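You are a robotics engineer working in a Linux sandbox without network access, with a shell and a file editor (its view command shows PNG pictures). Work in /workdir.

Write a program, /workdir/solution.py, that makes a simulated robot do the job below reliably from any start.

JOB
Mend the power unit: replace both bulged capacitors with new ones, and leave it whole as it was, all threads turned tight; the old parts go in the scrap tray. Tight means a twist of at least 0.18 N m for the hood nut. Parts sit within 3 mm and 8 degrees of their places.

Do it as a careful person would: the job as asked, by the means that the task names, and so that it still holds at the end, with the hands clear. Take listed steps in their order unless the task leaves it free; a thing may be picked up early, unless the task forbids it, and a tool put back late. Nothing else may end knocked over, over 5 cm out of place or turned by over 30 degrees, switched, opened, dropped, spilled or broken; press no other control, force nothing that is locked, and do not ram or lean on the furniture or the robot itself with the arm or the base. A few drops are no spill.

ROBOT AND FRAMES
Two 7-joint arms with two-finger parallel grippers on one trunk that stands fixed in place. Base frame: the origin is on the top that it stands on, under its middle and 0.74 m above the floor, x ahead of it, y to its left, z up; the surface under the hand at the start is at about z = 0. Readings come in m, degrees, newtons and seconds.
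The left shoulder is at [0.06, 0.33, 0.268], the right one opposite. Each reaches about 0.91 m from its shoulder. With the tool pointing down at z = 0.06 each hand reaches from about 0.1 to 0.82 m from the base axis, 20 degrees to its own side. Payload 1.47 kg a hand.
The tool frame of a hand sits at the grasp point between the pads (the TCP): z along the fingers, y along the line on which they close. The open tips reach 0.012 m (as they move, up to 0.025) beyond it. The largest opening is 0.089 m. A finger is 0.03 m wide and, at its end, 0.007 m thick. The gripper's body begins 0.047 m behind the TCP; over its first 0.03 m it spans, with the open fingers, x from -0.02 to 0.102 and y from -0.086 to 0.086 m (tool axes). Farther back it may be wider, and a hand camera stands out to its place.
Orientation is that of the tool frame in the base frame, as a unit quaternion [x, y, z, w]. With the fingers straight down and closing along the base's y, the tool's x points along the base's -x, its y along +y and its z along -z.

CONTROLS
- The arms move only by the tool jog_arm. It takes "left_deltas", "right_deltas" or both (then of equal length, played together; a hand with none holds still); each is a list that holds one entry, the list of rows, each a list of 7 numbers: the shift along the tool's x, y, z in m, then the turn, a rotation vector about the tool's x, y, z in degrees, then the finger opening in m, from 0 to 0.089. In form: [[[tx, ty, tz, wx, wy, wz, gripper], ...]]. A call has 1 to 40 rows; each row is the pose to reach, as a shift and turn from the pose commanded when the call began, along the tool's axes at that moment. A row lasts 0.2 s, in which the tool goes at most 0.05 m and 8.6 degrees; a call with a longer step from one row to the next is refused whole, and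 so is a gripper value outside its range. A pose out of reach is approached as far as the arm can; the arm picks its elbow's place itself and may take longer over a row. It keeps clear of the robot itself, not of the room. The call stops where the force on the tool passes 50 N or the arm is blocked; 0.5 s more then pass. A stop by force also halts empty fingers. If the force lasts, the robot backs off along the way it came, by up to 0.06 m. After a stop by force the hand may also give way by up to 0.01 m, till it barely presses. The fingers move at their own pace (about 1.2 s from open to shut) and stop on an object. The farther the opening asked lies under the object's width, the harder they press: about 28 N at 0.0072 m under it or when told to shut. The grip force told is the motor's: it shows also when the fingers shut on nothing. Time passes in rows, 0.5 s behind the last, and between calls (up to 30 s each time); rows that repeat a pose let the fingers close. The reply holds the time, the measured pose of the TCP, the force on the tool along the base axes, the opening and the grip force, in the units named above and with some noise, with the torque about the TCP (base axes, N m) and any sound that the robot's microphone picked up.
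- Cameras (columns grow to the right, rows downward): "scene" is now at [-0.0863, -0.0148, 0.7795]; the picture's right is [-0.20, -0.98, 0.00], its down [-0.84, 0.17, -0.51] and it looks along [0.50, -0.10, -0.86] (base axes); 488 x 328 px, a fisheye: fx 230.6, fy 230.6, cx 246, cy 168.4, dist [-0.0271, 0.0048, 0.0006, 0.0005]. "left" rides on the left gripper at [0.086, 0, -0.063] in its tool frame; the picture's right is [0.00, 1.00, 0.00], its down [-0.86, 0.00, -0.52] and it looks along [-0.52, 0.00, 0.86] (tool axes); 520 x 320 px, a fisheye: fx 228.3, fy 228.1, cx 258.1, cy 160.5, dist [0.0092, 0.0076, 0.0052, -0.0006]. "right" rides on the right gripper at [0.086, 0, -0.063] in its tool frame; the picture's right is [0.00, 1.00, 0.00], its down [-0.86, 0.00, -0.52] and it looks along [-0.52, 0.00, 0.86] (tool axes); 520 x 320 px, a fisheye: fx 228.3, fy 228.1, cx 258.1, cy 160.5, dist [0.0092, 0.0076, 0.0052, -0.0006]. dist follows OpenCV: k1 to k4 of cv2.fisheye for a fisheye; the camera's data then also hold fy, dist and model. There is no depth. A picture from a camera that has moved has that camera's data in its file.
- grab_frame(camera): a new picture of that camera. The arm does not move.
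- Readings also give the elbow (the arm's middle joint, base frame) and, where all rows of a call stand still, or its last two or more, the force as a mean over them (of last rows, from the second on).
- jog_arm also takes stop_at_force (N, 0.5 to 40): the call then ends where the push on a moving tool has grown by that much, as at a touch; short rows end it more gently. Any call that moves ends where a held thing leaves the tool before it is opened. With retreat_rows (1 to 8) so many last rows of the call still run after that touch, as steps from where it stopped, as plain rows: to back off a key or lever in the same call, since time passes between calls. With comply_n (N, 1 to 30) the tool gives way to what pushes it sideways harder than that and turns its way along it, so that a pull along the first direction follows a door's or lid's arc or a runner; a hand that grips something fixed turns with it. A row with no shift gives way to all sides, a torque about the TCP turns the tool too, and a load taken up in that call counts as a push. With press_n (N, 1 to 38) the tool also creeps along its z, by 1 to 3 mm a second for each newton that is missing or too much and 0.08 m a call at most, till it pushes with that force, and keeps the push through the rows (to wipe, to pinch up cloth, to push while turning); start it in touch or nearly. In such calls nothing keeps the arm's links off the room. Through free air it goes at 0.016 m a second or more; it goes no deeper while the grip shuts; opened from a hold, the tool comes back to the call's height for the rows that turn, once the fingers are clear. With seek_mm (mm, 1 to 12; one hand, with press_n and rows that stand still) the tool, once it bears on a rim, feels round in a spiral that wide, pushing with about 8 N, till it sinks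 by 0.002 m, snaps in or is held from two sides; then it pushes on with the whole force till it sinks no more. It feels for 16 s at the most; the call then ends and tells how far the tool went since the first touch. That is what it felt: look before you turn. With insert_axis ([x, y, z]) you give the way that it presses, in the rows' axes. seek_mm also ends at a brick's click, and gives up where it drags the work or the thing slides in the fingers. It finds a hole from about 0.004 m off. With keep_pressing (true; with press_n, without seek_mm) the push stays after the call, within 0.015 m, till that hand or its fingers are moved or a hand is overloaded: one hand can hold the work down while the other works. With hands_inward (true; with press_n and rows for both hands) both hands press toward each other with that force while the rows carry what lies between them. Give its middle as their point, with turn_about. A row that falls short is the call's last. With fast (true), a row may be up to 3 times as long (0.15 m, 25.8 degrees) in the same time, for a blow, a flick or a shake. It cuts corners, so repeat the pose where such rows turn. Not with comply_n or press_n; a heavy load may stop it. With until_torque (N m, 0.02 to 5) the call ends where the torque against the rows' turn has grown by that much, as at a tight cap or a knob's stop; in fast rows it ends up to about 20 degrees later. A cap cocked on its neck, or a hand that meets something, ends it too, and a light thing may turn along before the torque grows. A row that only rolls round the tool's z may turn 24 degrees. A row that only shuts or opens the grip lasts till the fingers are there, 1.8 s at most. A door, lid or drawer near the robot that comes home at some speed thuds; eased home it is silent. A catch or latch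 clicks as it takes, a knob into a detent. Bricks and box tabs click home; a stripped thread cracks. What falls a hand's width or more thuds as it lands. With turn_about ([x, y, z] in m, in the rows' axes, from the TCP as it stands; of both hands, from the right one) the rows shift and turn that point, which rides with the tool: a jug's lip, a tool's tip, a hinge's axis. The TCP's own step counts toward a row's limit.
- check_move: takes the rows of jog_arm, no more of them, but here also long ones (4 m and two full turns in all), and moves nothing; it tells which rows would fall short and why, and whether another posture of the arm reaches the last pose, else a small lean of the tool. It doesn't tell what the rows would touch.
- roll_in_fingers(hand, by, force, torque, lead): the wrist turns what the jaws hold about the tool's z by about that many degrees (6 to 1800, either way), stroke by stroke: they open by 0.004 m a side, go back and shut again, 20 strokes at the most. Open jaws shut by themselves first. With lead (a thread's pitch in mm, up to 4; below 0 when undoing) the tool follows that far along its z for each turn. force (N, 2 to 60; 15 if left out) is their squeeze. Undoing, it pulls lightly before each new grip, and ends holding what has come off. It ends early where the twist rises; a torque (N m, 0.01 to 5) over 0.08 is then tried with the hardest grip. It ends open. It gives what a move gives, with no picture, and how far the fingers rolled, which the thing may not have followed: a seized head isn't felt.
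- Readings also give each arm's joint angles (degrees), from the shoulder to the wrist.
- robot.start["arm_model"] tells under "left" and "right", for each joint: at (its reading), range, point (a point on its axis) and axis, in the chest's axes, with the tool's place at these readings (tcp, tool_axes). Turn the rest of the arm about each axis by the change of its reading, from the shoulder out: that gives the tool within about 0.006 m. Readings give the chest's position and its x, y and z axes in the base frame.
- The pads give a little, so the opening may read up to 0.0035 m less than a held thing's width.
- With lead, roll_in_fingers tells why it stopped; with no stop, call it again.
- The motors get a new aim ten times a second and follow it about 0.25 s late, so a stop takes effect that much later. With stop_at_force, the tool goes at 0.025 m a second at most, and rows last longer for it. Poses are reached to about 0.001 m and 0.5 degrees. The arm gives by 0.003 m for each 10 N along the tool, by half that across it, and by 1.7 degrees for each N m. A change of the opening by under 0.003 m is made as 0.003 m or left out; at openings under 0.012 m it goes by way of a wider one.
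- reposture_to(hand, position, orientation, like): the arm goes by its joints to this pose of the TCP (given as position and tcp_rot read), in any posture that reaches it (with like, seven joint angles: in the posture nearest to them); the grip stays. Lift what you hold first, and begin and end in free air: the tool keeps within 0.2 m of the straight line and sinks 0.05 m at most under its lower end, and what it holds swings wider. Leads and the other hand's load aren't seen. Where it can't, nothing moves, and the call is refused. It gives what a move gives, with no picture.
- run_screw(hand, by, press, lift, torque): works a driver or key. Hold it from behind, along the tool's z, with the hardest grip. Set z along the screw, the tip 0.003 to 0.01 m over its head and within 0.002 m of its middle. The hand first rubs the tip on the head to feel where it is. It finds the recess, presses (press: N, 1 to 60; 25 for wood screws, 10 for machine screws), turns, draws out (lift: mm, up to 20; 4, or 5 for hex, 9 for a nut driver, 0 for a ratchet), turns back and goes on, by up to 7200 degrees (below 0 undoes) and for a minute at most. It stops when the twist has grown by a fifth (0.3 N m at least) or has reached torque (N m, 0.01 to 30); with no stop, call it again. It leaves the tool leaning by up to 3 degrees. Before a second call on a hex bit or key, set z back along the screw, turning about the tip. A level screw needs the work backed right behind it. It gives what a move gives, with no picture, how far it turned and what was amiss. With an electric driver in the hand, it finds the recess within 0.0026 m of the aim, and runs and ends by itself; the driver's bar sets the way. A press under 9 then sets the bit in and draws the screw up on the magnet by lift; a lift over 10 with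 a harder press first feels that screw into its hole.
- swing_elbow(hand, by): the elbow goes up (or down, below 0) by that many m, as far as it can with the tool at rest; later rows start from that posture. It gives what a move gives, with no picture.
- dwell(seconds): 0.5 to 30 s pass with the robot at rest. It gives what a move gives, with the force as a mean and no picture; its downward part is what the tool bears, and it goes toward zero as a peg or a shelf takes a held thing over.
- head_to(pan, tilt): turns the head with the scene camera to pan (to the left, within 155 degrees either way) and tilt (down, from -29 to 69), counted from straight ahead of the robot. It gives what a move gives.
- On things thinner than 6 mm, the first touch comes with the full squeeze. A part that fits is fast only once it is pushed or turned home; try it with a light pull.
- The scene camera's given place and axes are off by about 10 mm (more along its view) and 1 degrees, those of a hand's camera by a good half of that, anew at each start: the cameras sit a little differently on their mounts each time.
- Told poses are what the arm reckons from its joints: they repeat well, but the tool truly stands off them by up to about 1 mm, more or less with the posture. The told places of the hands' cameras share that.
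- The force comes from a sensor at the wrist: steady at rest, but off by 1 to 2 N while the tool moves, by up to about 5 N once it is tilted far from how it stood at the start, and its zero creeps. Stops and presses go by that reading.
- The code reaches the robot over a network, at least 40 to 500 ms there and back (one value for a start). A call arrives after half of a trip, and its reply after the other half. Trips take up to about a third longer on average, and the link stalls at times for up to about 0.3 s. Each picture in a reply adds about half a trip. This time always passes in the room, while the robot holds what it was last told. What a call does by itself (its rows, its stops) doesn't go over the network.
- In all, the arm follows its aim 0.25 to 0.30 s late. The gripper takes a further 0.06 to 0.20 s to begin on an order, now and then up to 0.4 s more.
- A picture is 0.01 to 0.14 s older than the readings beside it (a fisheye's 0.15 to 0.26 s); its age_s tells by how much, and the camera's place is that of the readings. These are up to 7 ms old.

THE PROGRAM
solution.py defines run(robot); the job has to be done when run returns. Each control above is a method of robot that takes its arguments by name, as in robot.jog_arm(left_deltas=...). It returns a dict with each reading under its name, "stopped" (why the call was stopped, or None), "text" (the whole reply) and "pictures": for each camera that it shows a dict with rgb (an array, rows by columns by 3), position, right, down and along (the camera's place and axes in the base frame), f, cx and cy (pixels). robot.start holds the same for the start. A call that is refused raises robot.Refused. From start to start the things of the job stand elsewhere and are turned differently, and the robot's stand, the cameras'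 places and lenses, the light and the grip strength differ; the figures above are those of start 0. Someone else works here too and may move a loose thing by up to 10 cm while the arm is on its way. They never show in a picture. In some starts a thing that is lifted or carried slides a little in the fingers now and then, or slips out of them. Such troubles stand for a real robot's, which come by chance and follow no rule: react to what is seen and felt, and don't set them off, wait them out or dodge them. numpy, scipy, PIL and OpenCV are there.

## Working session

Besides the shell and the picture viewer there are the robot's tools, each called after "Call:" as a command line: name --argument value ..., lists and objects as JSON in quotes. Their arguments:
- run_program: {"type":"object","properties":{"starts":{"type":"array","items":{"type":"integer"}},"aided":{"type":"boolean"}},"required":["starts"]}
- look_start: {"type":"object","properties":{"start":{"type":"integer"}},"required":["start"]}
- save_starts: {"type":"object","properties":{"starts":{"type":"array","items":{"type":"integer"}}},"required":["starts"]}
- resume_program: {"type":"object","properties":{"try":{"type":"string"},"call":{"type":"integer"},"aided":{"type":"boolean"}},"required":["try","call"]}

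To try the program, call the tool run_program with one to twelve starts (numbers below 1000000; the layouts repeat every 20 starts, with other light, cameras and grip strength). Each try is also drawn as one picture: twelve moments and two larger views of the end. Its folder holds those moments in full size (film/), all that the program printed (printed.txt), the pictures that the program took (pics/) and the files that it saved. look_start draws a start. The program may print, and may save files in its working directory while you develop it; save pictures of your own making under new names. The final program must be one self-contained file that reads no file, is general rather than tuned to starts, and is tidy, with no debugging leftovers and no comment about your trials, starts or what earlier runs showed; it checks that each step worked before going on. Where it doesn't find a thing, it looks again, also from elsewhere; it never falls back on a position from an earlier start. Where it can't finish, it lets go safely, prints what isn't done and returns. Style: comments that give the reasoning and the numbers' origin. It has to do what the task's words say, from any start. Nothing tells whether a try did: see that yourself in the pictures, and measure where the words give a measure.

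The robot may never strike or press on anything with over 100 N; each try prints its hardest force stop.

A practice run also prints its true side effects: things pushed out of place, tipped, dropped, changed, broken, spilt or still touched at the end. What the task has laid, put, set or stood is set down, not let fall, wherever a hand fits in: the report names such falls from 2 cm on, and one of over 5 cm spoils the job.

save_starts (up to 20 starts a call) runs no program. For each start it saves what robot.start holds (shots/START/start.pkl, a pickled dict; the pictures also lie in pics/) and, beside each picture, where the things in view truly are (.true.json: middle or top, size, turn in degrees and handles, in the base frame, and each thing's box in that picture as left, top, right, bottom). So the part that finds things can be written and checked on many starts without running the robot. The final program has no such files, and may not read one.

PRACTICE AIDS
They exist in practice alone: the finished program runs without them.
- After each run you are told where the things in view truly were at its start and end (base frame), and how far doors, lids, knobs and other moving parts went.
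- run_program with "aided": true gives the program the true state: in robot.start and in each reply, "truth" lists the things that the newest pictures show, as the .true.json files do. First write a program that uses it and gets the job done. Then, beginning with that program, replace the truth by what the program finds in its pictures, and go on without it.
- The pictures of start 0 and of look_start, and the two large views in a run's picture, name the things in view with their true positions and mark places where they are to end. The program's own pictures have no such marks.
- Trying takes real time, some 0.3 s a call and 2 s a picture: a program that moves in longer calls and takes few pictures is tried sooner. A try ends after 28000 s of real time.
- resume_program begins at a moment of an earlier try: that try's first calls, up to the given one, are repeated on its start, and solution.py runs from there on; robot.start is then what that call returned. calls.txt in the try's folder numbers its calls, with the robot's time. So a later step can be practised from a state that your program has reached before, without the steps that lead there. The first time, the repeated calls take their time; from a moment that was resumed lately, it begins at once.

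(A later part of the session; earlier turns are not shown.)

Call:
run_program --starts '[20,21,22,23,24,26,27,28,31,36,38,39]' --aided true

```text
start 20: the program ran to its end; ended at 32 s after 36 calls; force stops 0; side effects: none; picture: runs/010_start20/film.png
truly, at the start (base frame, m): vented hood middle [0.399, 0.1, 0.062], turned -90.0 degrees; capacitor middle [0.278, -0.143, 0.02], turned 4.0 degrees; capacitor middle [0.319, -0.16, 0.041], turned -90.0 degrees; hood nut middle [0.399, 0.198, 0.083], turned -90.0 degrees; hood nut middle [0.399, 0.002, 0.083], turned -90.0 degrees; scrap top [0.405, -0.168, 0.012], turned 96.0 degrees; power unit middle [0.399, 0.1, 0.05], turned -90.0 degrees; scrap tray middle [0.405, -0.168, 0.02], turned 96.0 degrees; power unit leaflet middle [0.635, 0.1, 0.141], turned -90.0 degrees; power job board middle [0.474, 0.1, 0.012], turned -90.0 degrees
truly, at the end (base frame, m): vented hood middle [0.399, 0.1, 0.062], turned -90.0 degrees; capacitor middle [0.278, -0.143, 0.02], turned 4.0 degrees; capacitor middle [0.319, -0.16, 0.041], turned -90.0 degrees; hood nut middle [0.399, 0.198, 0.083], turned -90.0 degrees; hood nut middle [0.399, 0.002, 0.083], turned -90.0 degrees; scrap top [0.405, -0.168, 0.012], turned 96.0 degrees; scrap tray middle [0.405, -0.168, 0.02], turned 96.0 degrees; pocket torch middle [0.085, -0.585, 0.048], turned -86.0 degrees; power unit middle [0.399, 0.1, 0.05], turned -90.0 degrees; power job board middle [0.474, 0.1, 0.012], turned -90.0 degrees; screen cloth middle [0.293, -0.686, 0.02], its own corners [[0.177, -0.641, 0.001], [0.224, -0.76, 0.001], [0.358, -0.703, 0.001], [0.304, -0.585, 0.001]], 20% lying open; valve carton middle [0.015, -0.585, 0.038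], turned -86.0 degrees; power unit leaflet middle [0.635, 0.1, 0.141], turned -90.0 degrees; caddy leaflet middle [0.529, -0.55, 0.133], turned -90.0 degrees

start 21: the program ran to its end; ended at 34 s after 36 calls; force stops 0; side effects: none; picture: runs/010_start21/film.png
truly, at the start (base frame, m): vented hood middle [0.399, 0.05, 0.062], turned -90.0 degrees; capacitor middle [0.269, -0.13, 0.02], turned -45.0 degrees; capacitor middle [0.319, -0.21, 0.041], turned -90.0 degrees; hood nut middle [0.399, 0.148, 0.083], turned -90.0 degrees; hood nut middle [0.399, -0.048, 0.083], turned -90.0 degrees; scrap top [0.397, -0.24, 0.012], turned -95.0 degrees; power unit leaflet middle [0.635, 0.05, 0.141], turned -90.0 degrees; power unit middle [0.399, 0.05, 0.05], turned -90.0 degrees; power job board middle [0.474, 0.05, 0.012], turned -90.0 degrees; scrap tray middle [0.397, -0.24, 0.02], turned -95.0 degrees
truly, at the end (base frame, m): vented hood middle [0.399, 0.05, 0.062], turned -90.0 degrees; capacitor middle [0.269, -0.13, 0.02], turned -45.0 degrees; capacitor middle [0.319, -0.21, 0.041], turned -90.0 degrees; hood nut middle [0.399, 0.148, 0.083], turned -90.0 degrees; hood nut middle [0.399, -0.048, 0.083], turned -90.0 degrees; scrap top [0.397, -0.24, 0.012], turned -95.0 degrees; scrap tray middle [0.397, -0.24, 0.02], turned -95.0 degrees; pocket torch middle [0.085, -0.635, 0.048], turned -86.0 degrees; power unit middle [0.399, 0.05, 0.05], turned -90.0 degrees; power job board middle [0.474, 0.05, 0.012], turned -90.0 degrees; valve carton middle [0.015, -0.635, 0.038], turned -86.0 degrees; screen cloth middle [0.293, -0.736, 0.02], its own corners [[0.177, -0.691, 0.001], [0.224, -0.81, 0.001], [0.358, -0.753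, 0.001], [0.305, -0.635, 0.001]], 20% lying open; power unit leaflet middle [0.635, 0.05, 0.141], turned -90.0 degrees; caddy leaflet middle [0.529, -0.6, 0.133], turned -90.0 degrees

start 22: the program ran to its end; ended at 38 s after 36 calls; force stops 0; side effects: none; picture: runs/010_start22/film.png
truly, at the start (base frame, m): vented hood middle [0.399, 0.1, 0.062], turned -90.0 degrees; capacitor middle [0.244, -0.046, 0.02], turned 2.0 degrees; capacitor middle [0.373, -0.139, 0.02], turned -28.0 degrees; hood nut middle [0.399, 0.198, 0.083], turned -90.0 degrees; hood nut middle [0.399, 0.002, 0.083], turned -90.0 degrees; scrap top [0.325, -0.244, 0.012], turned -7.0 degrees; scrap tray middle [0.325, -0.244, 0.02], turned -7.0 degrees; power unit middle [0.399, 0.1, 0.05], turned -90.0 degrees; power job board middle [0.474, 0.1, 0.012], turned -90.0 degrees; power unit leaflet middle [0.635, 0.1, 0.141], turned -90.0 degrees; caddy leaflet middle [0.529, -0.55, 0.133], turned -90.0 degrees
truly, at the end (base frame, m): vented hood middle [0.399, 0.1, 0.062], turned -90.0 degrees; capacitor middle [0.244, -0.046, 0.02], turned 2.0 degrees; capacitor middle [0.373, -0.139, 0.02], turned -28.0 degrees; hood nut middle [0.399, 0.198, 0.083], turned -90.0 degrees; hood nut middle [0.399, 0.002, 0.083], turned -90.0 degrees; scrap top [0.325, -0.244, 0.012], turned -7.0 degrees; scrap tray middle [0.325, -0.244, 0.02], turned -7.0 degrees; pocket torch middle [0.085, -0.585, 0.048], turned -86.0 degrees; screen cloth middle [0.293, -0.686, 0.02], its own corners [[0.177, -0.641, 0.001], [0.224, -0.76, 0.001], [0.358, -0.703, 0.001], [0.304, -0.585, 0.001]], 20% lying open; valve carton middle [0.015, -0.585, 0.038], turned -86.0 degrees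; caddy leaflet middle [0.529, -0.55, 0.133], turned -90.0 degrees; power unit middle [0.399, 0.1, 0.05], turned -90.0 degrees; power job board middle [0.474, 0.1, 0.012], turned -90.0 degrees

start 23: the program ran to its end; ended at 39 s after 36 calls; force stops 0; side effects: none; picture: runs/010_start23/film.png
truly, at the start (base frame, m): vented hood middle [0.399, 0.1, 0.062], turned -90.0 degrees; capacitor middle [0.25, -0.004, 0.02], turned -162.0 degrees; capacitor middle [0.356, -0.242, 0.02], turned 90.0 degrees; hood nut middle [0.399, 0.198, 0.083], turned -90.0 degrees; hood nut middle [0.399, 0.002, 0.083], turned -90.0 degrees; scrap top [0.434, -0.135, 0.012], turned -90.0 degrees; scrap tray middle [0.434, -0.135, 0.02], turned -90.0 degrees; power unit leaflet middle [0.635, 0.1, 0.141], turned -90.0 degrees; power unit middle [0.399, 0.1, 0.05], turned -90.0 degrees; power job board middle [0.474, 0.1, 0.012], turned -90.0 degrees
truly, at the end (base frame, m): vented hood middle [0.399, 0.1, 0.062], turned -90.0 degrees; capacitor middle [0.25, -0.004, 0.02], turned -162.0 degrees; capacitor middle [0.356, -0.242, 0.02], turned 90.0 degrees; hood nut middle [0.399, 0.198, 0.083], turned -90.0 degrees; hood nut middle [0.399, 0.002, 0.083], turned -90.0 degrees; scrap top [0.434, -0.135, 0.012], turned -90.0 degrees; scrap tray middle [0.434, -0.135, 0.02], turned -90.0 degrees; power unit middle [0.399, 0.1, 0.05], turned -90.0 degrees; power job board middle [0.474, 0.1, 0.012], turned -90.0 degrees; pocket torch middle [0.085, -0.585, 0.048], turned -86.0 degrees; power unit leaflet middle [0.635, 0.1, 0.141], turned -90.0 degrees; screen cloth middle [0.293, -0.686, 0.02], its own corners [[0.177, -0.641, 0.001], [0.224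, -0.76, 0.001], [0.358, -0.703, 0.001], [0.304, -0.585, 0.001]], 20% lying open; valve carton middle [0.015, -0.585, 0.038], turned -86.0 degrees; caddy leaflet middle [0.529, -0.55, 0.133], turned -90.0 degrees

start 24: the program ran to its end; ended at 39 s after 36 calls; force stops 0; side effects: none; picture: runs/010_start24/film.png
truly, at the start (base frame, m): vented hood middle [0.399, 0.1, 0.062], turned -90.0 degrees; capacitor middle [0.251, -0.112, 0.02], turned 134.0 degrees; capacitor middle [0.355, -0.181, 0.021], turned 127.0 degrees; hood nut middle [0.399, 0.198, 0.083], turned -90.0 degrees; hood nut middle [0.399, 0.002, 0.083], turned -90.0 degrees; scrap top [0.434, -0.135, 0.012], turned -90.0 degrees; power unit middle [0.399, 0.1, 0.05], turned -90.0 degrees; power job board middle [0.474, 0.1, 0.012], turned -90.0 degrees; power unit leaflet middle [0.635, 0.1, 0.141], turned -90.0 degrees; scrap tray middle [0.434, -0.135, 0.02], turned -90.0 degrees
truly, at the end (base frame, m): vented hood middle [0.399, 0.1, 0.062], turned -90.0 degrees; capacitor middle [0.251, -0.112, 0.02], turned 134.0 degrees; capacitor middle [0.355, -0.181, 0.021], turned 127.0 degrees; hood nut middle [0.399, 0.198, 0.083], turned -90.0 degrees; hood nut middle [0.399, 0.002, 0.083], turned -90.0 degrees; scrap top [0.434, -0.135, 0.012], turned -90.0 degrees; scrap tray middle [0.434, -0.135, 0.02], turned -90.0 degrees; power unit middle [0.399, 0.1, 0.05], turned -90.0 degrees; power job board middle [0.474, 0.1, 0.012], turned -90.0 degrees; pocket torch middle [0.085, -0.585, 0.048], turned -86.0 degrees; power unit leaflet middle [0.635, 0.1, 0.141], turned -90.0 degrees; screen cloth middle [0.293, -0.686, 0.02], its own corners [[0.177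, -0.641, 0.001], [0.224, -0.76, 0.001], [0.358, -0.703, 0.001], [0.304, -0.585, 0.001]], 20% lying open; valve carton middle [0.015, -0.585, 0.038], turned -86.0 degrees; caddy leaflet middle [0.529, -0.55, 0.133], turned -90.0 degrees

start 26: the program ran to its end; ended at 32 s after 36 calls; force stops 0; side effects: none; picture: runs/010_start26/film.png
truly, at the start (base frame, m): vented hood middle [0.349, 0.2, 0.062], turned -90.0 degrees; capacitor middle [0.21, -0.038, 0.02], turned 162.0 degrees; capacitor middle [0.319, -0.052, 0.02], turned 22.0 degrees; hood nut middle [0.349, 0.298, 0.083], turned -90.0 degrees; hood nut middle [0.349, 0.102, 0.083], turned -90.0 degrees; scrap top [0.384, -0.035, 0.012], turned -90.0 degrees; power unit leaflet middle [0.585, 0.2, 0.141], turned -90.0 degrees; scrap tray middle [0.384, -0.035, 0.02], turned -90.0 degrees; power job board middle [0.424, 0.2, 0.012], turned -90.0 degrees; power unit middle [0.349, 0.2, 0.05], turned -90.0 degrees
truly, at the end (base frame, m): vented hood middle [0.349, 0.2, 0.062], turned -90.0 degrees; capacitor middle [0.21, -0.038, 0.02], turned 162.0 degrees; capacitor middle [0.319, -0.052, 0.02], turned 22.0 degrees; hood nut middle [0.349, 0.298, 0.083], turned -90.0 degrees; hood nut middle [0.349, 0.102, 0.083], turned -90.0 degrees; scrap top [0.384, -0.035, 0.012], turned -90.0 degrees; power unit middle [0.349, 0.2, 0.05], turned -90.0 degrees; power job board middle [0.424, 0.2, 0.012], turned -90.0 degrees; screen cloth middle [0.243, -0.586, 0.02], its own corners [[0.127, -0.541, 0.001], [0.174, -0.66, 0.001], [0.308, -0.603, 0.001], [0.254, -0.485, 0.001]], 20% lying open; power unit leaflet middle [0.585, 0.2, 0.141], turned -90.0 degrees; pocket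 torch middle [0.035, -0.485, 0.048], turned -86.0 degrees; valve carton middle [-0.035, -0.485, 0.038], turned -86.0 degrees; caddy leaflet middle [0.479, -0.45, 0.133], turned -90.0 degrees; scrap tray middle [0.384, -0.035, 0.02], turned -90.0 degrees

start 27: the program ran to its end; ended at 34 s after 36 calls; force stops 0; side effects: none; picture: runs/010_start27/film.png
truly, at the start (base frame, m): vented hood middle [0.399, 0.1, 0.062], turned -90.0 degrees; capacitor middle [0.271, -0.136, 0.02], turned -20.0 degrees; capacitor middle [0.321, -0.182, 0.041], turned -106.0 degrees; hood nut middle [0.399, 0.198, 0.083], turned -90.0 degrees; hood nut middle [0.399, 0.002, 0.083], turned -90.0 degrees; scrap top [0.422, -0.155, 0.012], turned 174.0 degrees; scrap tray middle [0.422, -0.155, 0.02], turned 174.0 degrees; power unit middle [0.399, 0.1, 0.05], turned -90.0 degrees; power job board middle [0.474, 0.1, 0.012], turned -90.0 degrees; power unit leaflet middle [0.635, 0.1, 0.141], turned -90.0 degrees
truly, at the end (base frame, m): vented hood middle [0.399, 0.1, 0.062], turned -90.0 degrees; capacitor middle [0.271, -0.136, 0.02], turned -20.0 degrees; capacitor middle [0.321, -0.181, 0.041], turned -106.0 degrees; hood nut middle [0.399, 0.198, 0.083], turned -90.0 degrees; hood nut middle [0.399, 0.002, 0.083], turned -90.0 degrees; scrap top [0.422, -0.155, 0.012], turned 174.0 degrees; scrap tray middle [0.422, -0.155, 0.02], turned 174.0 degrees; pocket torch middle [0.085, -0.585, 0.048], turned -86.0 degrees; screen cloth middle [0.293, -0.686, 0.02], its own corners [[0.177, -0.641, 0.001], [0.224, -0.76, 0.001], [0.358, -0.703, 0.001], [0.304, -0.585, 0.001]], 20% lying open; power unit middle [0.399, 0.1, 0.05], turned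 -90.0 degrees; valve carton middle [0.015, -0.585, 0.038], turned -86.0 degrees; power job board middle [0.474, 0.1, 0.012], turned -90.0 degrees; caddy leaflet middle [0.529, -0.55, 0.133], turned -90.0 degrees

start 28: the program ran to its end; ended at 35 s after 36 calls; force stops 0; side effects: pu unit was pushed out of place; picture: runs/010_start28/film.png
truly, at the start (base frame, m): vented hood middle [0.349, 0.15, 0.062], turned -90.0 degrees; capacitor middle [0.195, 0.076, 0.02], turned -119.0 degrees; capacitor middle [0.279, -0.21, 0.02], turned 146.0 degrees; hood nut middle [0.349, 0.248, 0.083], turned -90.0 degrees; hood nut middle [0.349, 0.052, 0.083], turned -90.0 degrees; scrap top [0.375, -0.102, 0.012], turned -26.0 degrees; scrap tray middle [0.375, -0.102, 0.02], turned -26.0 degrees; power unit leaflet middle [0.585, 0.15, 0.141], turned -90.0 degrees; power unit middle [0.349, 0.15, 0.05], turned -90.0 degrees; power job board middle [0.424, 0.15, 0.012], turned -90.0 degrees
truly, at the end (base frame, m): vented hood middle [0.38, 0.203, 0.062], turned -91.0 degrees; capacitor middle [0.196, 0.076, 0.02], turned -119.0 degrees; capacitor middle [0.279, -0.21, 0.02], turned 146.0 degrees; hood nut middle [0.378, 0.105, 0.083], turned -90.0 degrees; scrap top [0.375, -0.102, 0.012], turned -26.0 degrees; scrap tray middle [0.375, -0.102, 0.02], turned -26.0 degrees; screen cloth middle [0.243, -0.636, 0.02], its own corners [[0.127, -0.591, 0.001], [0.174, -0.71, 0.001], [0.308, -0.653, 0.001], [0.254, -0.535, 0.001]], 20% lying open; pocket torch middle [0.035, -0.535, 0.048], turned -86.0 degrees; power job board middle [0.424, 0.15, 0.012], turned -90.0 degrees; power unit middle [0.379, 0.203, 0.05], turned -91.0 degrees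; valve carton middle [-0.035, -0.535, 0.038], turned -86.0 degrees; caddy leaflet middle [0.479, -0.5, 0.133], turned -90.0 degrees

start 31: the program ran to its end; ended at 36 s after 36 calls; force stops 0; side effects: none; picture: runs/010_start31/film.png
truly, at the start (base frame, m): vented hood middle [0.399, 0.1, 0.062], turned -90.0 degrees; capacitor middle [0.267, 0.104, 0.02], turned 158.0 degrees; capacitor middle [0.363, -0.245, 0.02], turned 63.0 degrees; hood nut middle [0.399, 0.198, 0.083], turned -90.0 degrees; hood nut middle [0.399, 0.002, 0.083], turned -90.0 degrees; scrap top [0.434, -0.135, 0.012], turned -90.0 degrees; scrap tray middle [0.434, -0.135, 0.02], turned -90.0 degrees; power unit leaflet middle [0.635, 0.1, 0.141], turned -90.0 degrees; power unit middle [0.399, 0.1, 0.05], turned -90.0 degrees; power job board middle [0.474, 0.1, 0.012], turned -90.0 degrees; caddy leaflet middle [0.529, -0.55, 0.133], turned -90.0 degrees
truly, at the end (base frame, m): vented hood middle [0.399, 0.1, 0.062], turned -90.0 degrees; capacitor middle [0.267, 0.104, 0.02], turned 158.0 degrees; capacitor middle [0.363, -0.245, 0.02], turned 63.0 degrees; hood nut middle [0.399, 0.198, 0.083], turned -90.0 degrees; hood nut middle [0.399, 0.002, 0.083], turned -90.0 degrees; scrap top [0.434, -0.135, 0.012], turned -90.0 degrees; scrap tray middle [0.434, -0.135, 0.02], turned -90.0 degrees; power unit middle [0.399, 0.1, 0.05], turned -90.0 degrees; power job board middle [0.474, 0.1, 0.012], turned -90.0 degrees; pocket torch middle [0.085, -0.585, 0.048], turned -86.0 degrees; power unit leaflet middle [0.635, 0.1, 0.141], turned -90.0 degrees; screen cloth middle [0.293, -0.686, 0.02], its own corners [[0.177, -0.641, 0.001], [0.224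, -0.76, 0.001], [0.358, -0.703, 0.001], [0.304, -0.585, 0.001]], 20% lying open; valve carton middle [0.015, -0.585, 0.038], turned -86.0 degrees; caddy leaflet middle [0.529, -0.55, 0.133], turned -90.0 degrees

start 36: the program ran to its end; ended at 48 s after 36 calls; force stops 0; side effects: none; picture: runs/010_start36/film.png
truly, at the start (base frame, m): vented hood middle [0.399, 0.2, 0.062], turned -90.0 degrees; capacitor middle [0.299, 0.068, 0.02], turned 95.0 degrees; capacitor middle [0.351, -0.129, 0.02], turned 142.0 degrees; hood nut middle [0.399, 0.298, 0.083], turned -90.0 degrees; hood nut middle [0.399, 0.102, 0.083], turned -90.0 degrees; scrap top [0.434, -0.035, 0.012], turned -90.0 degrees; power unit leaflet middle [0.635, 0.2, 0.141], turned -90.0 degrees; power unit middle [0.399, 0.2, 0.05], turned -90.0 degrees; power job board middle [0.474, 0.2, 0.012], turned -90.0 degrees; scrap tray middle [0.434, -0.035, 0.02], turned -90.0 degrees
truly, at the end (base frame, m): vented hood middle [0.399, 0.2, 0.062], turned -90.0 degrees; capacitor middle [0.299, 0.068, 0.02], turned 95.0 degrees; capacitor middle [0.351, -0.129, 0.02], turned 142.0 degrees; hood nut middle [0.399, 0.298, 0.083], turned -90.0 degrees; hood nut middle [0.399, 0.102, 0.083], turned -90.0 degrees; scrap top [0.434, -0.035, 0.012], turned -90.0 degrees; power unit middle [0.399, 0.2, 0.05], turned -90.0 degrees; power job board middle [0.474, 0.2, 0.012], turned -90.0 degrees; screen cloth middle [0.293, -0.586, 0.02], its own corners [[0.177, -0.541, 0.001], [0.224, -0.66, 0.001], [0.358, -0.603, 0.001], [0.305, -0.485, 0.001]], 20% lying open; pocket torch middle [0.085, -0.485, 0.048], turned -86.0 degrees; valve carton middle [0.015, -0.485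, 0.038], turned -86.0 degrees; power unit leaflet middle [0.635, 0.2, 0.141], turned -90.0 degrees; caddy leaflet middle [0.529, -0.45, 0.133], turned -90.0 degrees; scrap tray middle [0.434, -0.035, 0.02], turned -90.0 degrees

start 38: the program ran to its end; ended at 35 s after 36 calls; force stops 0; side effects: none; picture: runs/010_start38/film.png
truly, at the start (base frame, m): vented hood middle [0.349, 0.05, 0.062], turned -90.0 degrees; capacitor middle [0.202, -0.157, 0.02], turned 28.0 degrees; capacitor middle [0.264, -0.249, 0.025], turned -111.0 degrees; hood nut middle [0.349, 0.148, 0.083], turned -90.0 degrees; hood nut middle [0.349, -0.048, 0.083], turned -90.0 degrees; scrap top [0.384, -0.185, 0.012], turned -90.0 degrees; power unit leaflet middle [0.585, 0.05, 0.141], turned -90.0 degrees; scrap tray middle [0.384, -0.185, 0.02], turned -90.0 degrees; power unit middle [0.349, 0.05, 0.05], turned -90.0 degrees; power job board middle [0.424, 0.05, 0.012], turned -90.0 degrees
truly, at the end (base frame, m): vented hood middle [0.349, 0.05, 0.062], turned -90.0 degrees; capacitor middle [0.202, -0.157, 0.02], turned 28.0 degrees; capacitor middle [0.264, -0.249, 0.025], turned -111.0 degrees; hood nut middle [0.349, 0.148, 0.083], turned -90.0 degrees; hood nut middle [0.349, -0.048, 0.083], turned -90.0 degrees; scrap top [0.384, -0.185, 0.012], turned -90.0 degrees; scrap tray middle [0.384, -0.185, 0.02], turned -90.0 degrees; power unit middle [0.349, 0.05, 0.05], turned -90.0 degrees; power job board middle [0.424, 0.05, 0.012], turned -90.0 degrees; power unit leaflet middle [0.585, 0.05, 0.141], turned -90.0 degrees; pocket torch middle [0.035, -0.635, 0.048], turned -86.0 degrees; screen cloth middle [0.243, -0.736, 0.02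], its own corners [[0.127, -0.691, 0.001], [0.174, -0.81, 0.001], [0.308, -0.753, 0.001], [0.254, -0.635, 0.001]], 20% lying open; caddy leaflet middle [0.479, -0.6, 0.133], turned -90.0 degrees; valve carton middle [-0.035, -0.635, 0.038], turned -86.0 degrees

start 39: the program ran to its end; ended at 35 s after 36 calls; force stops 0; side effects: none; picture: runs/010_start39/film.png
truly, at the start (base frame, m): vented hood middle [0.399, 0.1, 0.062], turned -90.0 degrees; capacitor middle [0.319, -0.09, 0.041], turned -90.0 degrees; capacitor middle [0.316, -0.248, 0.02], turned -168.0 degrees; hood nut middle [0.399, 0.198, 0.083], turned -90.0 degrees; hood nut middle [0.399, 0.002, 0.083], turned -90.0 degrees; scrap top [0.412, -0.147, 0.012], turned 108.0 degrees; scrap tray middle [0.412, -0.147, 0.02], turned 108.0 degrees; power unit middle [0.399, 0.1, 0.05], turned -90.0 degrees; power unit leaflet middle [0.635, 0.1, 0.141], turned -90.0 degrees; power job board middle [0.474, 0.1, 0.012], turned -90.0 degrees; caddy leaflet middle [0.529, -0.55, 0.133], turned -90.0 degrees
truly, at the end (base frame, m): vented hood middle [0.399, 0.1, 0.062], turned -90.0 degrees; capacitor middle [0.319, -0.09, 0.041], turned -90.0 degrees; capacitor middle [0.316, -0.248, 0.02], turned -168.0 degrees; hood nut middle [0.399, 0.198, 0.083], turned -90.0 degrees; hood nut middle [0.399, 0.002, 0.083], turned -90.0 degrees; scrap top [0.412, -0.147, 0.012], turned 108.0 degrees; scrap tray middle [0.412, -0.147, 0.02], turned 108.0 degrees; power unit middle [0.399, 0.1, 0.05], turned -90.0 degrees; power job board middle [0.474, 0.1, 0.012], turned -90.0 degrees; pocket torch middle [0.085, -0.585, 0.048], turned -86.0 degrees; screen cloth middle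 [0.293, -0.686, 0.02], its own corners [[0.177, -0.641, 0.001], [0.224, -0.76, 0.001], [0.358, -0.703, 0.001], [0.304, -0.585, 0.001]], 20% lying open; power unit leaflet middle [0.635, 0.1, 0.141], turned -90.0 degrees; valve carton middle [0.015, -0.585, 0.038], turned -86.0 degrees; caddy leaflet middle [0.529, -0.55, 0.133], turned -90.0 degrees
```

```bash
cd /workdir; cut -c1-400 runs/010_start38/log.txt;  grep -A1 '^[LR] ' runs/010_start36/log.txt | cut -c1-300
```

```text
R 60 right hand would fall short: row 2, 3 (row 2: joint 2, 4 at its end (1 is at the shoulder); short by 0.027 m and 37.0 degrees; no clear posture reaches the last pose from here; it does with the tool turned by [4.0, 6.0, 13.0] degrees about the base axes)
R 90 every row is in reach
R 120 every row is in reach
L -30 every row is in reach
L -45 every row is in reach
L -60 every row is in reach
[14]  t=15.9 p=[228.3  -0.4 270.3] e=[-0.7 -0.4  0.3] er=[-0.11 -0.34 -0.  ] F=[-0.1  0.2  0.2] T=[-0.03 -0.02  0.  ] w=0.0888 q=[  74  -21   -9  131   -4   70 -114]  taken
[16]  t=17.8 p=[ 228.3 -219.8  269.8] e=[-0.7  0.2 -0.2] er=[ 0.   -0.34  0.11] F=[-0.3  0.4  0.2] T=[-0.05 -0.04  0.  ] w=0.0888 q=[  78   20   -6   85    2   76 -108]  taken
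[18]  t=19.5 p=[ 236.6 -156.6  124.4] e=[-0.4  0.4 -0.6] er=[-0.11 -0.34  0.11] F=[-0.5  0.5 -0.2] T=[-0.08 -0.08  0.  ] w=0.0888 q=[  75   16   -5  115    2   49 -111]  taken
[21]  t=22.4 p=[ 197.4 -148.2  115.1] e=[ 0.1 -0.   0.1] er=[ 0.    0.   -0.01] F=[-0.4 -0.2  0.3] T=[ 0.04 -0.05  0.  ] w=0.0888 q=[ 93  14 -20 120   7  47   7]  taken
[24]  t=26.9 p=[ 298.4 -249.1  124.8] e=[-0.6 -0.1 -0.2] er=[ 0.23 -0.11 -0.  ] F=[-0.3  0.1 -0.4] T=[-0.01 -0.04  0.  ] w=0.0888 q=[  71   36   -4   84    3   60 -114]  taken
[27]  t=30.2 p=[ 254.2 -245.5  115.4] e=[-0.5 -0.1  0.4] er=[0.   0.   0.02] F=[-0.2  0.  -0.2] T=[ 0.   -0.03  0.  ] w=0.0888 q=[ 97  37 -33  90  22  60  37]  taken
R 60 every row is in reach
R 90 every row is in reach
R 120 every row is in reach
L -30 every row is in reach
L -45 every row is in reach
L -60 every row is in reach
[14]  t=23.2 p=[517.3 236.5 289.9] e=[238.3  86.5  19.9] er=[  -0.16   -0.16 -154.35] F=[ 0.2 -0.2 -0.5] T=[0.04 0.02 0.  ] w=0.0887 q=[-101  -69   64  104   62  109   -8]  taken
```

```bash
cd /workdir; ls; ls dev; cat dev/lib1.py; cat dev/vis0.py; cat dev/t2.py; nproc; free -g
```

```text
dev
pics
runs
shots
solution.py
start0
view
e1.py
e2.py
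e3.py
e4.py
e5.py
e6.py
e7.py
lib0.py
lib1.py
mk.sh
mont.py
t1.py
t2.py
vis0.py
import numpy as np, cv2, pickle, time
from scipy.spatial.transform import Rotation as Rot

def rz(d): return Rot.from_euler('z', d, degrees=True).as_matrix()
def ry(d): return Rot.from_euler('y', d, degrees=True).as_matrix()
DOWN = np.diag([-1., 1., -1.])
def down(yaw=0, pitch=0): return rz(yaw) @ ry(pitch) @ DOWN

class Hand:
    def __init__(s, bot, name):
        s.bot, s.name = bot, name
        s.grip = min(0.089, bot.last[name + '_gripper_width'])
        if bot.last[name + '_gripper_force'] > 10: s.grip = 0
        s.cp, s.cR = s.p, s.R
    @property
    def p(s): return np.array(s.bot.last[s.name + '_position'])
    @property
    def R(s): return Rot.from_quat(s.bot.last[s.name + '_tcp_rot']).as_matrix()
    @property
    def F(s): return np.array(s.bot.last[s.name + '_contact_force'])
    @property
    def T(s): return np.array(s.bot.last[s.name + '_wrist_torque'])
    @property
    def w(s): return s.bot.last[s.name + '_gripper_width']
    def st(s, tag=''):
        L = s.bot.last
        e = Rot.from_matrix(s.R @ s.cR.T).as_rotvec(degrees=True)
        extra=[l for l in L['text'].split('\n') if not l.startswith(('left','right','time_s','chest','head pan','stopped'))]
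        print(f"[{s.bot.n}] {tag} t={L['time_s']} p={np.round(s.p*1000,1)} e={np.round((s.p-s.cp)*1000,1)} er={np.round(e,2)} F={s.F} T={s.T} w={s.w} q={np.round(L[s.name+'_joint angles']).astype(int)} {str(L['stopped'] or '')[:60]}", *extra)
    def jog(s, rows, **kw):
        r = s.bot.call('jog_arm', **{s.name + '_deltas': [[[float(v) for v in row] for row in rows]]}, **kw)
        s.grip = rows[-1][6]
        d = s.cR @ np.array(rows[-1][:3]); w = np.array(rows[-1][3:6], float)
        if r['stopped'] and np.linalg.norm(d) > 0:
            k = np.clip((s.p - s.cp) @ d / (d @ d), 0, 1); d = d*k; w = w*k
        s.cp = s.cp + d; s.cR = s.cR @ Rot.from_rotvec(w, degrees=True).as_matrix()
        return r
    def rows(s, p, R, grip, step, rstep):
        d = s.cR.T @ (np.array(p) - s.cp); w = Rot.from_matrix(s.cR.T @ R).as_rotvec(degrees=True)
        if np.hypot(w[0], w[1]) < 0.05 and np.linalg.norm(d) < 1e-5: rstep = 23
        n = int(max(1, np.ceil(np.linalg.norm(d) / step), np.ceil(np.linalg.norm(w) / rstep)))
        return [[*(d * k / n), *(w * k / n), grip] for k in range(1, n + 1)]
    def move(s, p=None, R=None, grip=None, step=0.045, rstep=8.4, hold=0, **kw):
        p = s.cp if p is None else p; R = s.cR if R is None else R
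        grip = s.grip if grip is None else grip
        while True:
            rows = s.rows(p, R, grip, step, rstep)
            rows += [rows[-1]] * hold
            r = s.jog(rows[:40], **kw)
            if len(rows) <= 40 or r['stopped']: return r
    def setgrip(s, g, n=1): return s.jog([[0, 0, 0, 0, 0, 0, g]] * n)
    def pic(s, tag=''):
        p = s.bot.pic(s.name)
        s.bot.k += 1
        pickle.dump(dict(pic=p, p=s.p, R=s.R, w=s.w, tag=tag, hand=s.name, truth=s.bot.last.get('truth')), open(f'shot_{s.bot.k:03d}.pkl', 'wb'))
        return p

class Bot:
    def __init__(s, robot):
        s.robot, s.last, s.n = robot, dict(robot.start), 0
        s.L, s.Rr = Hand(s, 'left'), Hand(s, 'right')
        s.k = 0
    def call(s, name, **kw):
        r = getattr(s.robot, name)(**kw); s.n += 1
        s.last.update(r)
        return r
    def pic(s, cam):
        r = s.call('grab_frame', camera=cam)
        return r['pictures'][cam]
    def true(s, name): return [t for t in s.last['truth'] if t['name'] == name]
import numpy as np, cv2, pickle, glob
from scipy.spatial.transform import Rotation as Rot
class View:
    def __init__(s, pic, fix=np.zeros(6)):
        s.pic = pic; s.rgb = pic['rgb'].astype(np.float32)
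        R = np.column_stack([pic['right'], pic['down'], pic['along']])
        u,_,vt = np.linalg.svd(R); R = u@vt
        s.p = np.array(pic['position']) + R @ fix[:3]
        s.R = R @ Rot.from_rotvec(fix[3:]).as_matrix()
    def px(s, P):
        c = (np.asarray(P) - s.p) @ s.R
        r = np.hypot(c[...,0], c[...,1]) + 1e-12
        t = np.arctan2(r, c[...,2]); t2 = t*t; k = s.pic['dist']
        d = t*(1+t2*(k[0]+t2*(k[1]+t2*(k[2]+t2*k[3]))))/r
        return np.stack([s.pic['f']*d*c[...,0]+s.pic['cx'], s.pic['fy']*d*c[...,1]+s.pic['cy']], -1)
    def flat(s, c, z, hx, hy, res):
        xs = c[0] + np.arange(hx, -hx-1e-9, -res); ys = c[1] + np.arange(hy, -hy-1e-9, -res)
        X, Y = np.meshgrid(xs, ys, indexing='ij')
        uv = s.px(np.stack([X, Y, np.full_like(X, z)], -1)).astype(np.float32)
        return cv2.remap(s.rgb, uv[...,0], uv[...,1], cv2.INTER_CUBIC)
def save(name, im): cv2.imwrite('/workdir/view/'+name+'.png', np.clip(im,0,255).astype(np.uint8)[...,::-1])
def shots(d): return [pickle.load(open(f,'rb')) for f in sorted(glob.glob(f'/workdir/runs/{d}/shot_*.pkl'))]
from vis0 import *
from scipy.optimize import least_squares
import sys
MOUNT_R = None
def tmpl(res, y0, pitch, x0, x1, wd, hx, hy):
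    ss=4
    xs = np.arange(hx,-hx-1e-9,-res); ys=np.arange(hy,-hy-1e-9,-res)
    X,Y=np.meshgrid(xs,ys,indexing='ij')
    d=np.full(X.shape,1.0)
    L=(x1-x0)/2
    for k in range(8):
        yc=(k-3.5)*pitch
        d=np.minimum(d,np.hypot(np.maximum(np.abs(X)-L+wd/2,0),Y-yc)-wd/2)
    return cv2.GaussianBlur(np.clip(d/res+0.5,0,1).astype(np.float32),(0,0),1.5)
def peak(m):
    _,v,_,(j,i)=cv2.minMaxLoc(m)
    i=min(max(i,1),m.shape[0]-2); j=min(max(j,1),m.shape[1]-2)
    di=(m[i-1,j]-m[i+1,j])/(2*(m[i-1,j]-2*m[i,j]+m[i+1,j])); dj=(m[i,j-1]-m[i,j+1])/(2*(m[i,j-1]-2*m[i,j]+m[i,j+1]))
    return v,i+di,j+dj
res=0.0004
for name,u in (('009_start0',(0.399,0.1)),('009_start11',(0.399,0.1)),('009_start15',(0.399,0.1)),('009_start18',(0.349,0.05))):
  S=shots(name)[:5]
  for mode in ('cam','tcp'):
    pics=[]
    for s in S:
        p=dict(s['pic'])
        if mode=='tcp':
            a=np.arctan2(0.5175,0.8557)
            Rm=np.array([[0,-np.cos(a),-np.sin(a)],[1,0,0],[0,-np.sin(a),np.cos(a)]])
            Rt=View(p).R@Rm.T
            p['position']=s['p']+Rt@[0.086,0,-0.063]
        pics.append(p)
    T=tmpl(res,0,0.0063,0.008,0.0495,0.0024,0.0236,0.0252)
    x=np.r_[np.zeros(6),u,0,0.029,0.0615]
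    for it in range(4):
        obs=[]
        for p in pics:
            v=View(p,x[:6])
            for sx in (-1,1):
                for sy in (-1,1):
                    c=np.array([x[6]+sx*x[9],x[7]+sy*x[10]]); m=0.014 if it==0 else 0.0028
                    g=v.flat(c,0.077,0.0236+m,0.0252+m,res).mean(2)
                    g=np.log(g+5)
                    sc,i,j=peak(cv2.matchTemplate(g,T,cv2.TM_CCOEFF_NORMED))
                    P=np.array([c[0]+m-i*res,c[1]+m-j*res,0.077])
                    if sc>0.5: obs.append((p,sx,sy,v.px(P),sc))
        def f(x):
            out=[]
            for p,sx,sy,uv,sc in obs:
                a,b=sx*x[9],sy*x[10]
                P=[x[6]+a*np.cos(x[8])-b*np.sin(x[8]),x[7]+a*np.sin(x[8])+b*np.cos(x[8]),0.077]
                out+=list(View(p,x[:6]).px(P)-uv)
            return np.array(out)
        r=least_squares(f,x,loss='soft_l1',f_scale=0.3,x_scale=0.001); x=r.x
    print(name,mode,len(obs),np.round(x[:3]*1000,2),np.round(np.degrees(x[3:6]),2),np.round(x[6:8]*1000,2),round(np.degrees(x[8]),2),np.round(x[9:]*1000,2),'rms',np.sqrt(np.mean(r.fun**2)).round(3),'sc',np.round([min(o[4] for o in obs),np.median([o[4] for o in obs])],2))
  if name=='009_start18':
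    ims=[View(p,x[:6]).flat(x[6:8],0.077,0.07,0.12,0.0002) for p in pics[2:5]]
    im=np.median(ims,0); g=im.mean(2)
    row=g[350-150:350-130].mean(0); 
    from scipy.signal import find_peaks
    pk=find_peaks(-row,prominence=25)[0]; print('slots y',np.round(120-pk*0.2,1))
    col=np.mean([g[:,k] for k in pk if 30<abs(120-k*0.2)<85],0); d=np.gradient(col); print('x edges',np.round(70-find_peaks(abs(d),height=2.5)[0]*0.2,1))
    d=np.gradient(g[70:90].mean(0)); print('y edges',np.round(120-find_peaks(abs(d),height=2.5)[0]*0.2,1))
2
               total        used        free      shared  buff/cache   available
Mem:               3           0           3           0           0           3
Swap:              0           0           0
```

```bash
cd /workdir; cat dev/e7.py; ls runs/010_start28; cat runs/010_start28/log.txt | cut -c1-220; echo; cat runs/010_start36/log.txt | cut -c1-220
```

```text
import sys
def run(robot):
    sys.stdout=open('log.txt','w')
    b = Bot(robot); L, R = b.L, b.Rr
    u = np.array(b.true('power unit')[0]['centre']); u[2]=0
    caps=[t for t in b.true('capacitor')]
    tray=np.array(b.true('scrap tray')[0]['centre']); tray[2]=0
    R.move([0.25,-0.4,0.32], down())
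    def scan(H,poses):
        rows=[]
        for p,Rm in poses:
            rows.append([*(H.cR.T@(np.array(p)-H.cp)),*Rot.from_matrix(H.cR.T@Rm).as_rotvec(degrees=True),0.03])
        r=robot.check_move(**{H.name+'_deltas':[[[float(v) for v in x] for x in rows]]})
        return r['text']
    hole=u+[-0.08,-0.26,0.056]
    for h in (60,90,120):
        print('R',h,scan(R,[(hole+[0,0,0.1],down(h+180)),(hole+[0,0,0.05],down(h+180,60)),(hole,down(h+180,60))]))
    R.move([0.2,-0.6,0.32], down())
    for off,yaw in (((0.03,0.06,0.19),0),((0.03,-0.06,0.19),0),((0,0,0.17),180),((0,0,0.17),90)):
        L.move(L.cp, down(yaw)) if yaw else None
        L.move(u+off, hold=1); L.pic('hood')
    for h in (-30,-45,-60):
        print('L',h,scan(L,[(hole+[0,0,0.1],down(h+180)),(hole+[0,0,0.05],down(h+180,60)),(hole,down(h+180,60))]))
    L.move([u[0]-0.12,u[1]-0.05,0.27], down(0), hold=1); L.pic('survey'); L.st()
    L.move([u[0]-0.12,u[1]-0.27,0.27], down(0), hold=1); L.pic('survey'); L.st()
    for t in caps:
        c=np.array(t['centre']); c[2]=0
        L.move(c+[0.035,0,0.125], down(0), hold=1); L.pic('capA'); L.st()
        yaw=(t['yaw']+90)%180 if t['tilt']>45 else 90
        Rm=down(yaw)
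        L.move(L.cp,Rm); L.move(c+[0,0,0.115]-0.01*Rm[:,0],Rm,hold=1); L.pic('capB'); L.st()
        L.move(L.cp+[0,0,0.01],down(90))
    L.move(tray+[0,0,0.16], down(90), hold=1); L.pic('tray')
    sys.stdout.close(); sys.stdout=sys.__stdout__
calls.txt
film
film.png
log.txt
pics
printed.txt
shot_001.pkl
shot_002.pkl
shot_003.pkl
shot_004.pkl
shot_005.pkl
shot_006.pkl
shot_007.pkl
shot_008.pkl
shot_009.pkl
shot_010.pkl
shot_011.pkl
solution.py
R 60 right hand would fall short: row 2, 3 (row 2: the arm would meet the robot's body; short by 0.006 m and 7.0 degrees; no clear posture reaches the last pose from here; it does with the tool turned by [4.0, 6.0, 13.0]
R 90 every row is in reach
R 120 every row is in reach
L -30 every row is in reach
L -45 every row is in reach
L -60 left hand would fall short: row 1, 2, 3 (row 1: joint 2, 7 at its end (1 is at the shoulder); short by 0.24 m and 26.0 degrees; another posture of the arm reaches the last pose)
[14]  t=16.5 p=[316.2  61.3 172.2] e=[ 87.2 -38.7 -97.8] er=[  -0.      0.13 -102.66] F=[ 0.   0.  -0.2] T=[ 0.   -0.01  0.  ] w=0.0888 q=[ 161 -116  -51  133  -84  135 -175]  taken
[16]  t=18.6 p=[101.4 111.2 172. ] e=[-127.6  231.2  -98. ] er=[   0.13    0.   -103.07] F=[-0.3  0.2 -0.1] T=[-0.01 -0.05  0.  ] w=0.0888 q=[ 153  -95  -52  160  -55  107 -146]  taken
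[18]  t=20.6 p=[250.   73.2  56.1] e=[ 20.   -2.8 -68.9] er=[   1.19   -0.92 -103.23] F=[-24.8   0.7  19.2] T=[-0.1  -1.17  0.1 ] w=0.0812 q=[ 138  -98  -82  152  -88  101 -174]  taken
[21]  t=24.1 p=[271.2 110.   44.7] e=[ 84.9  29.2 -70.3] er=[   0.12   -0.58 -104.08] F=[ -6.4 -16.7   8.3] T=[ 0.04 -0.47 -0.86] w=0.0896 q=[127 -96 -85 155 -88  98 -32]  taken
[24]  t=28.9 p=[74.6 75.8 51.1] e=[-239.4  285.8  -73.9] er=[  0.37   0.49 -70.05] F=[-0.1  0.2 -0.3] T=[-0.03 -0.03  0.01] w=0.0888 q=[ 157  -92  -82  164  -83   95 -109]  taken
[27]  t=31.0 p=[97.4 95.5 40.6] e=[-187.2  297.2  -74.4] er=[-2.0000e-02  6.3000e-01 -1.2506e+02] F=[ 0.3  0.2 -0.1] T=[-0.03  0.04  0.  ] w=0.0888 q=[ 147  -94  -85  167  -85   95 -115]  taken

R 60 every row is in reach
R 90 every row is in reach
R 120 every row is in reach
L -30 every row is in reach
L -45 every row is in reach
L -60 every row is in reach
[14]  t=23.2 p=[517.3 236.5 289.9] e=[238.3  86.5  19.9] er=[  -0.16   -0.16 -154.35] F=[ 0.2 -0.2 -0.5] T=[0.04 0.02 0.  ] w=0.0887 q=[-101  -69   64  104   62  109   -8]  taken
[16]  t=26.1 p=[422.6 435.2 290.2] e=[143.6 505.2  20.2] er=[  -0.16   -0.16 -154.35] F=[ 0.4 -0.3 -0.1] T=[0.04 0.06 0.  ] w=0.0887 q=[-109  -64   57  121   50  101  -36]  taken
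[18]  t=28.9 p=[431.5 286.9 144.3] e=[ 97.5 218.9  19.3] er=[  -0.16   -0.16 -154.35] F=[0.2 0.  0.1] T=[ 0.01  0.03 -0.01] w=0.0887 q=[-86 -81  71 137  70  96 -20]  taken
[21]  t=32.0 p=[454.9 297.4 134.7] e=[145.9 228.5  19.7] er=[ 1.0000e-02 -3.2000e-01 -1.5473e+02] F=[ 0.2  0.1 -0.1] T=[-0.02  0.02  0.  ] w=0.0887 q=[-92 -81  74 134  73  95 -17]  taken
[24]  t=39.1 p=[300.  442.7 144.6] e=[-86.  571.7  19.6] er=[   0.     -0.32 -154.35] F=[0.5 0.  0. ] T=[0.   0.06 0.01] w=0.0887 q=[-93 -75  60 158  57  87 -48]  taken
[27]  t=42.6 p=[329.9 447.2 134.3] e=[-27.3 568.3  19.3] er=[ 1.4000e-01  7.0000e-02 -1.5434e+02] F=[ 0.2 -0.2  0.3] T=[0.03 0.03 0.  ] w=0.0887 q=[-102  -82   67  153   66   94    1]  taken
```

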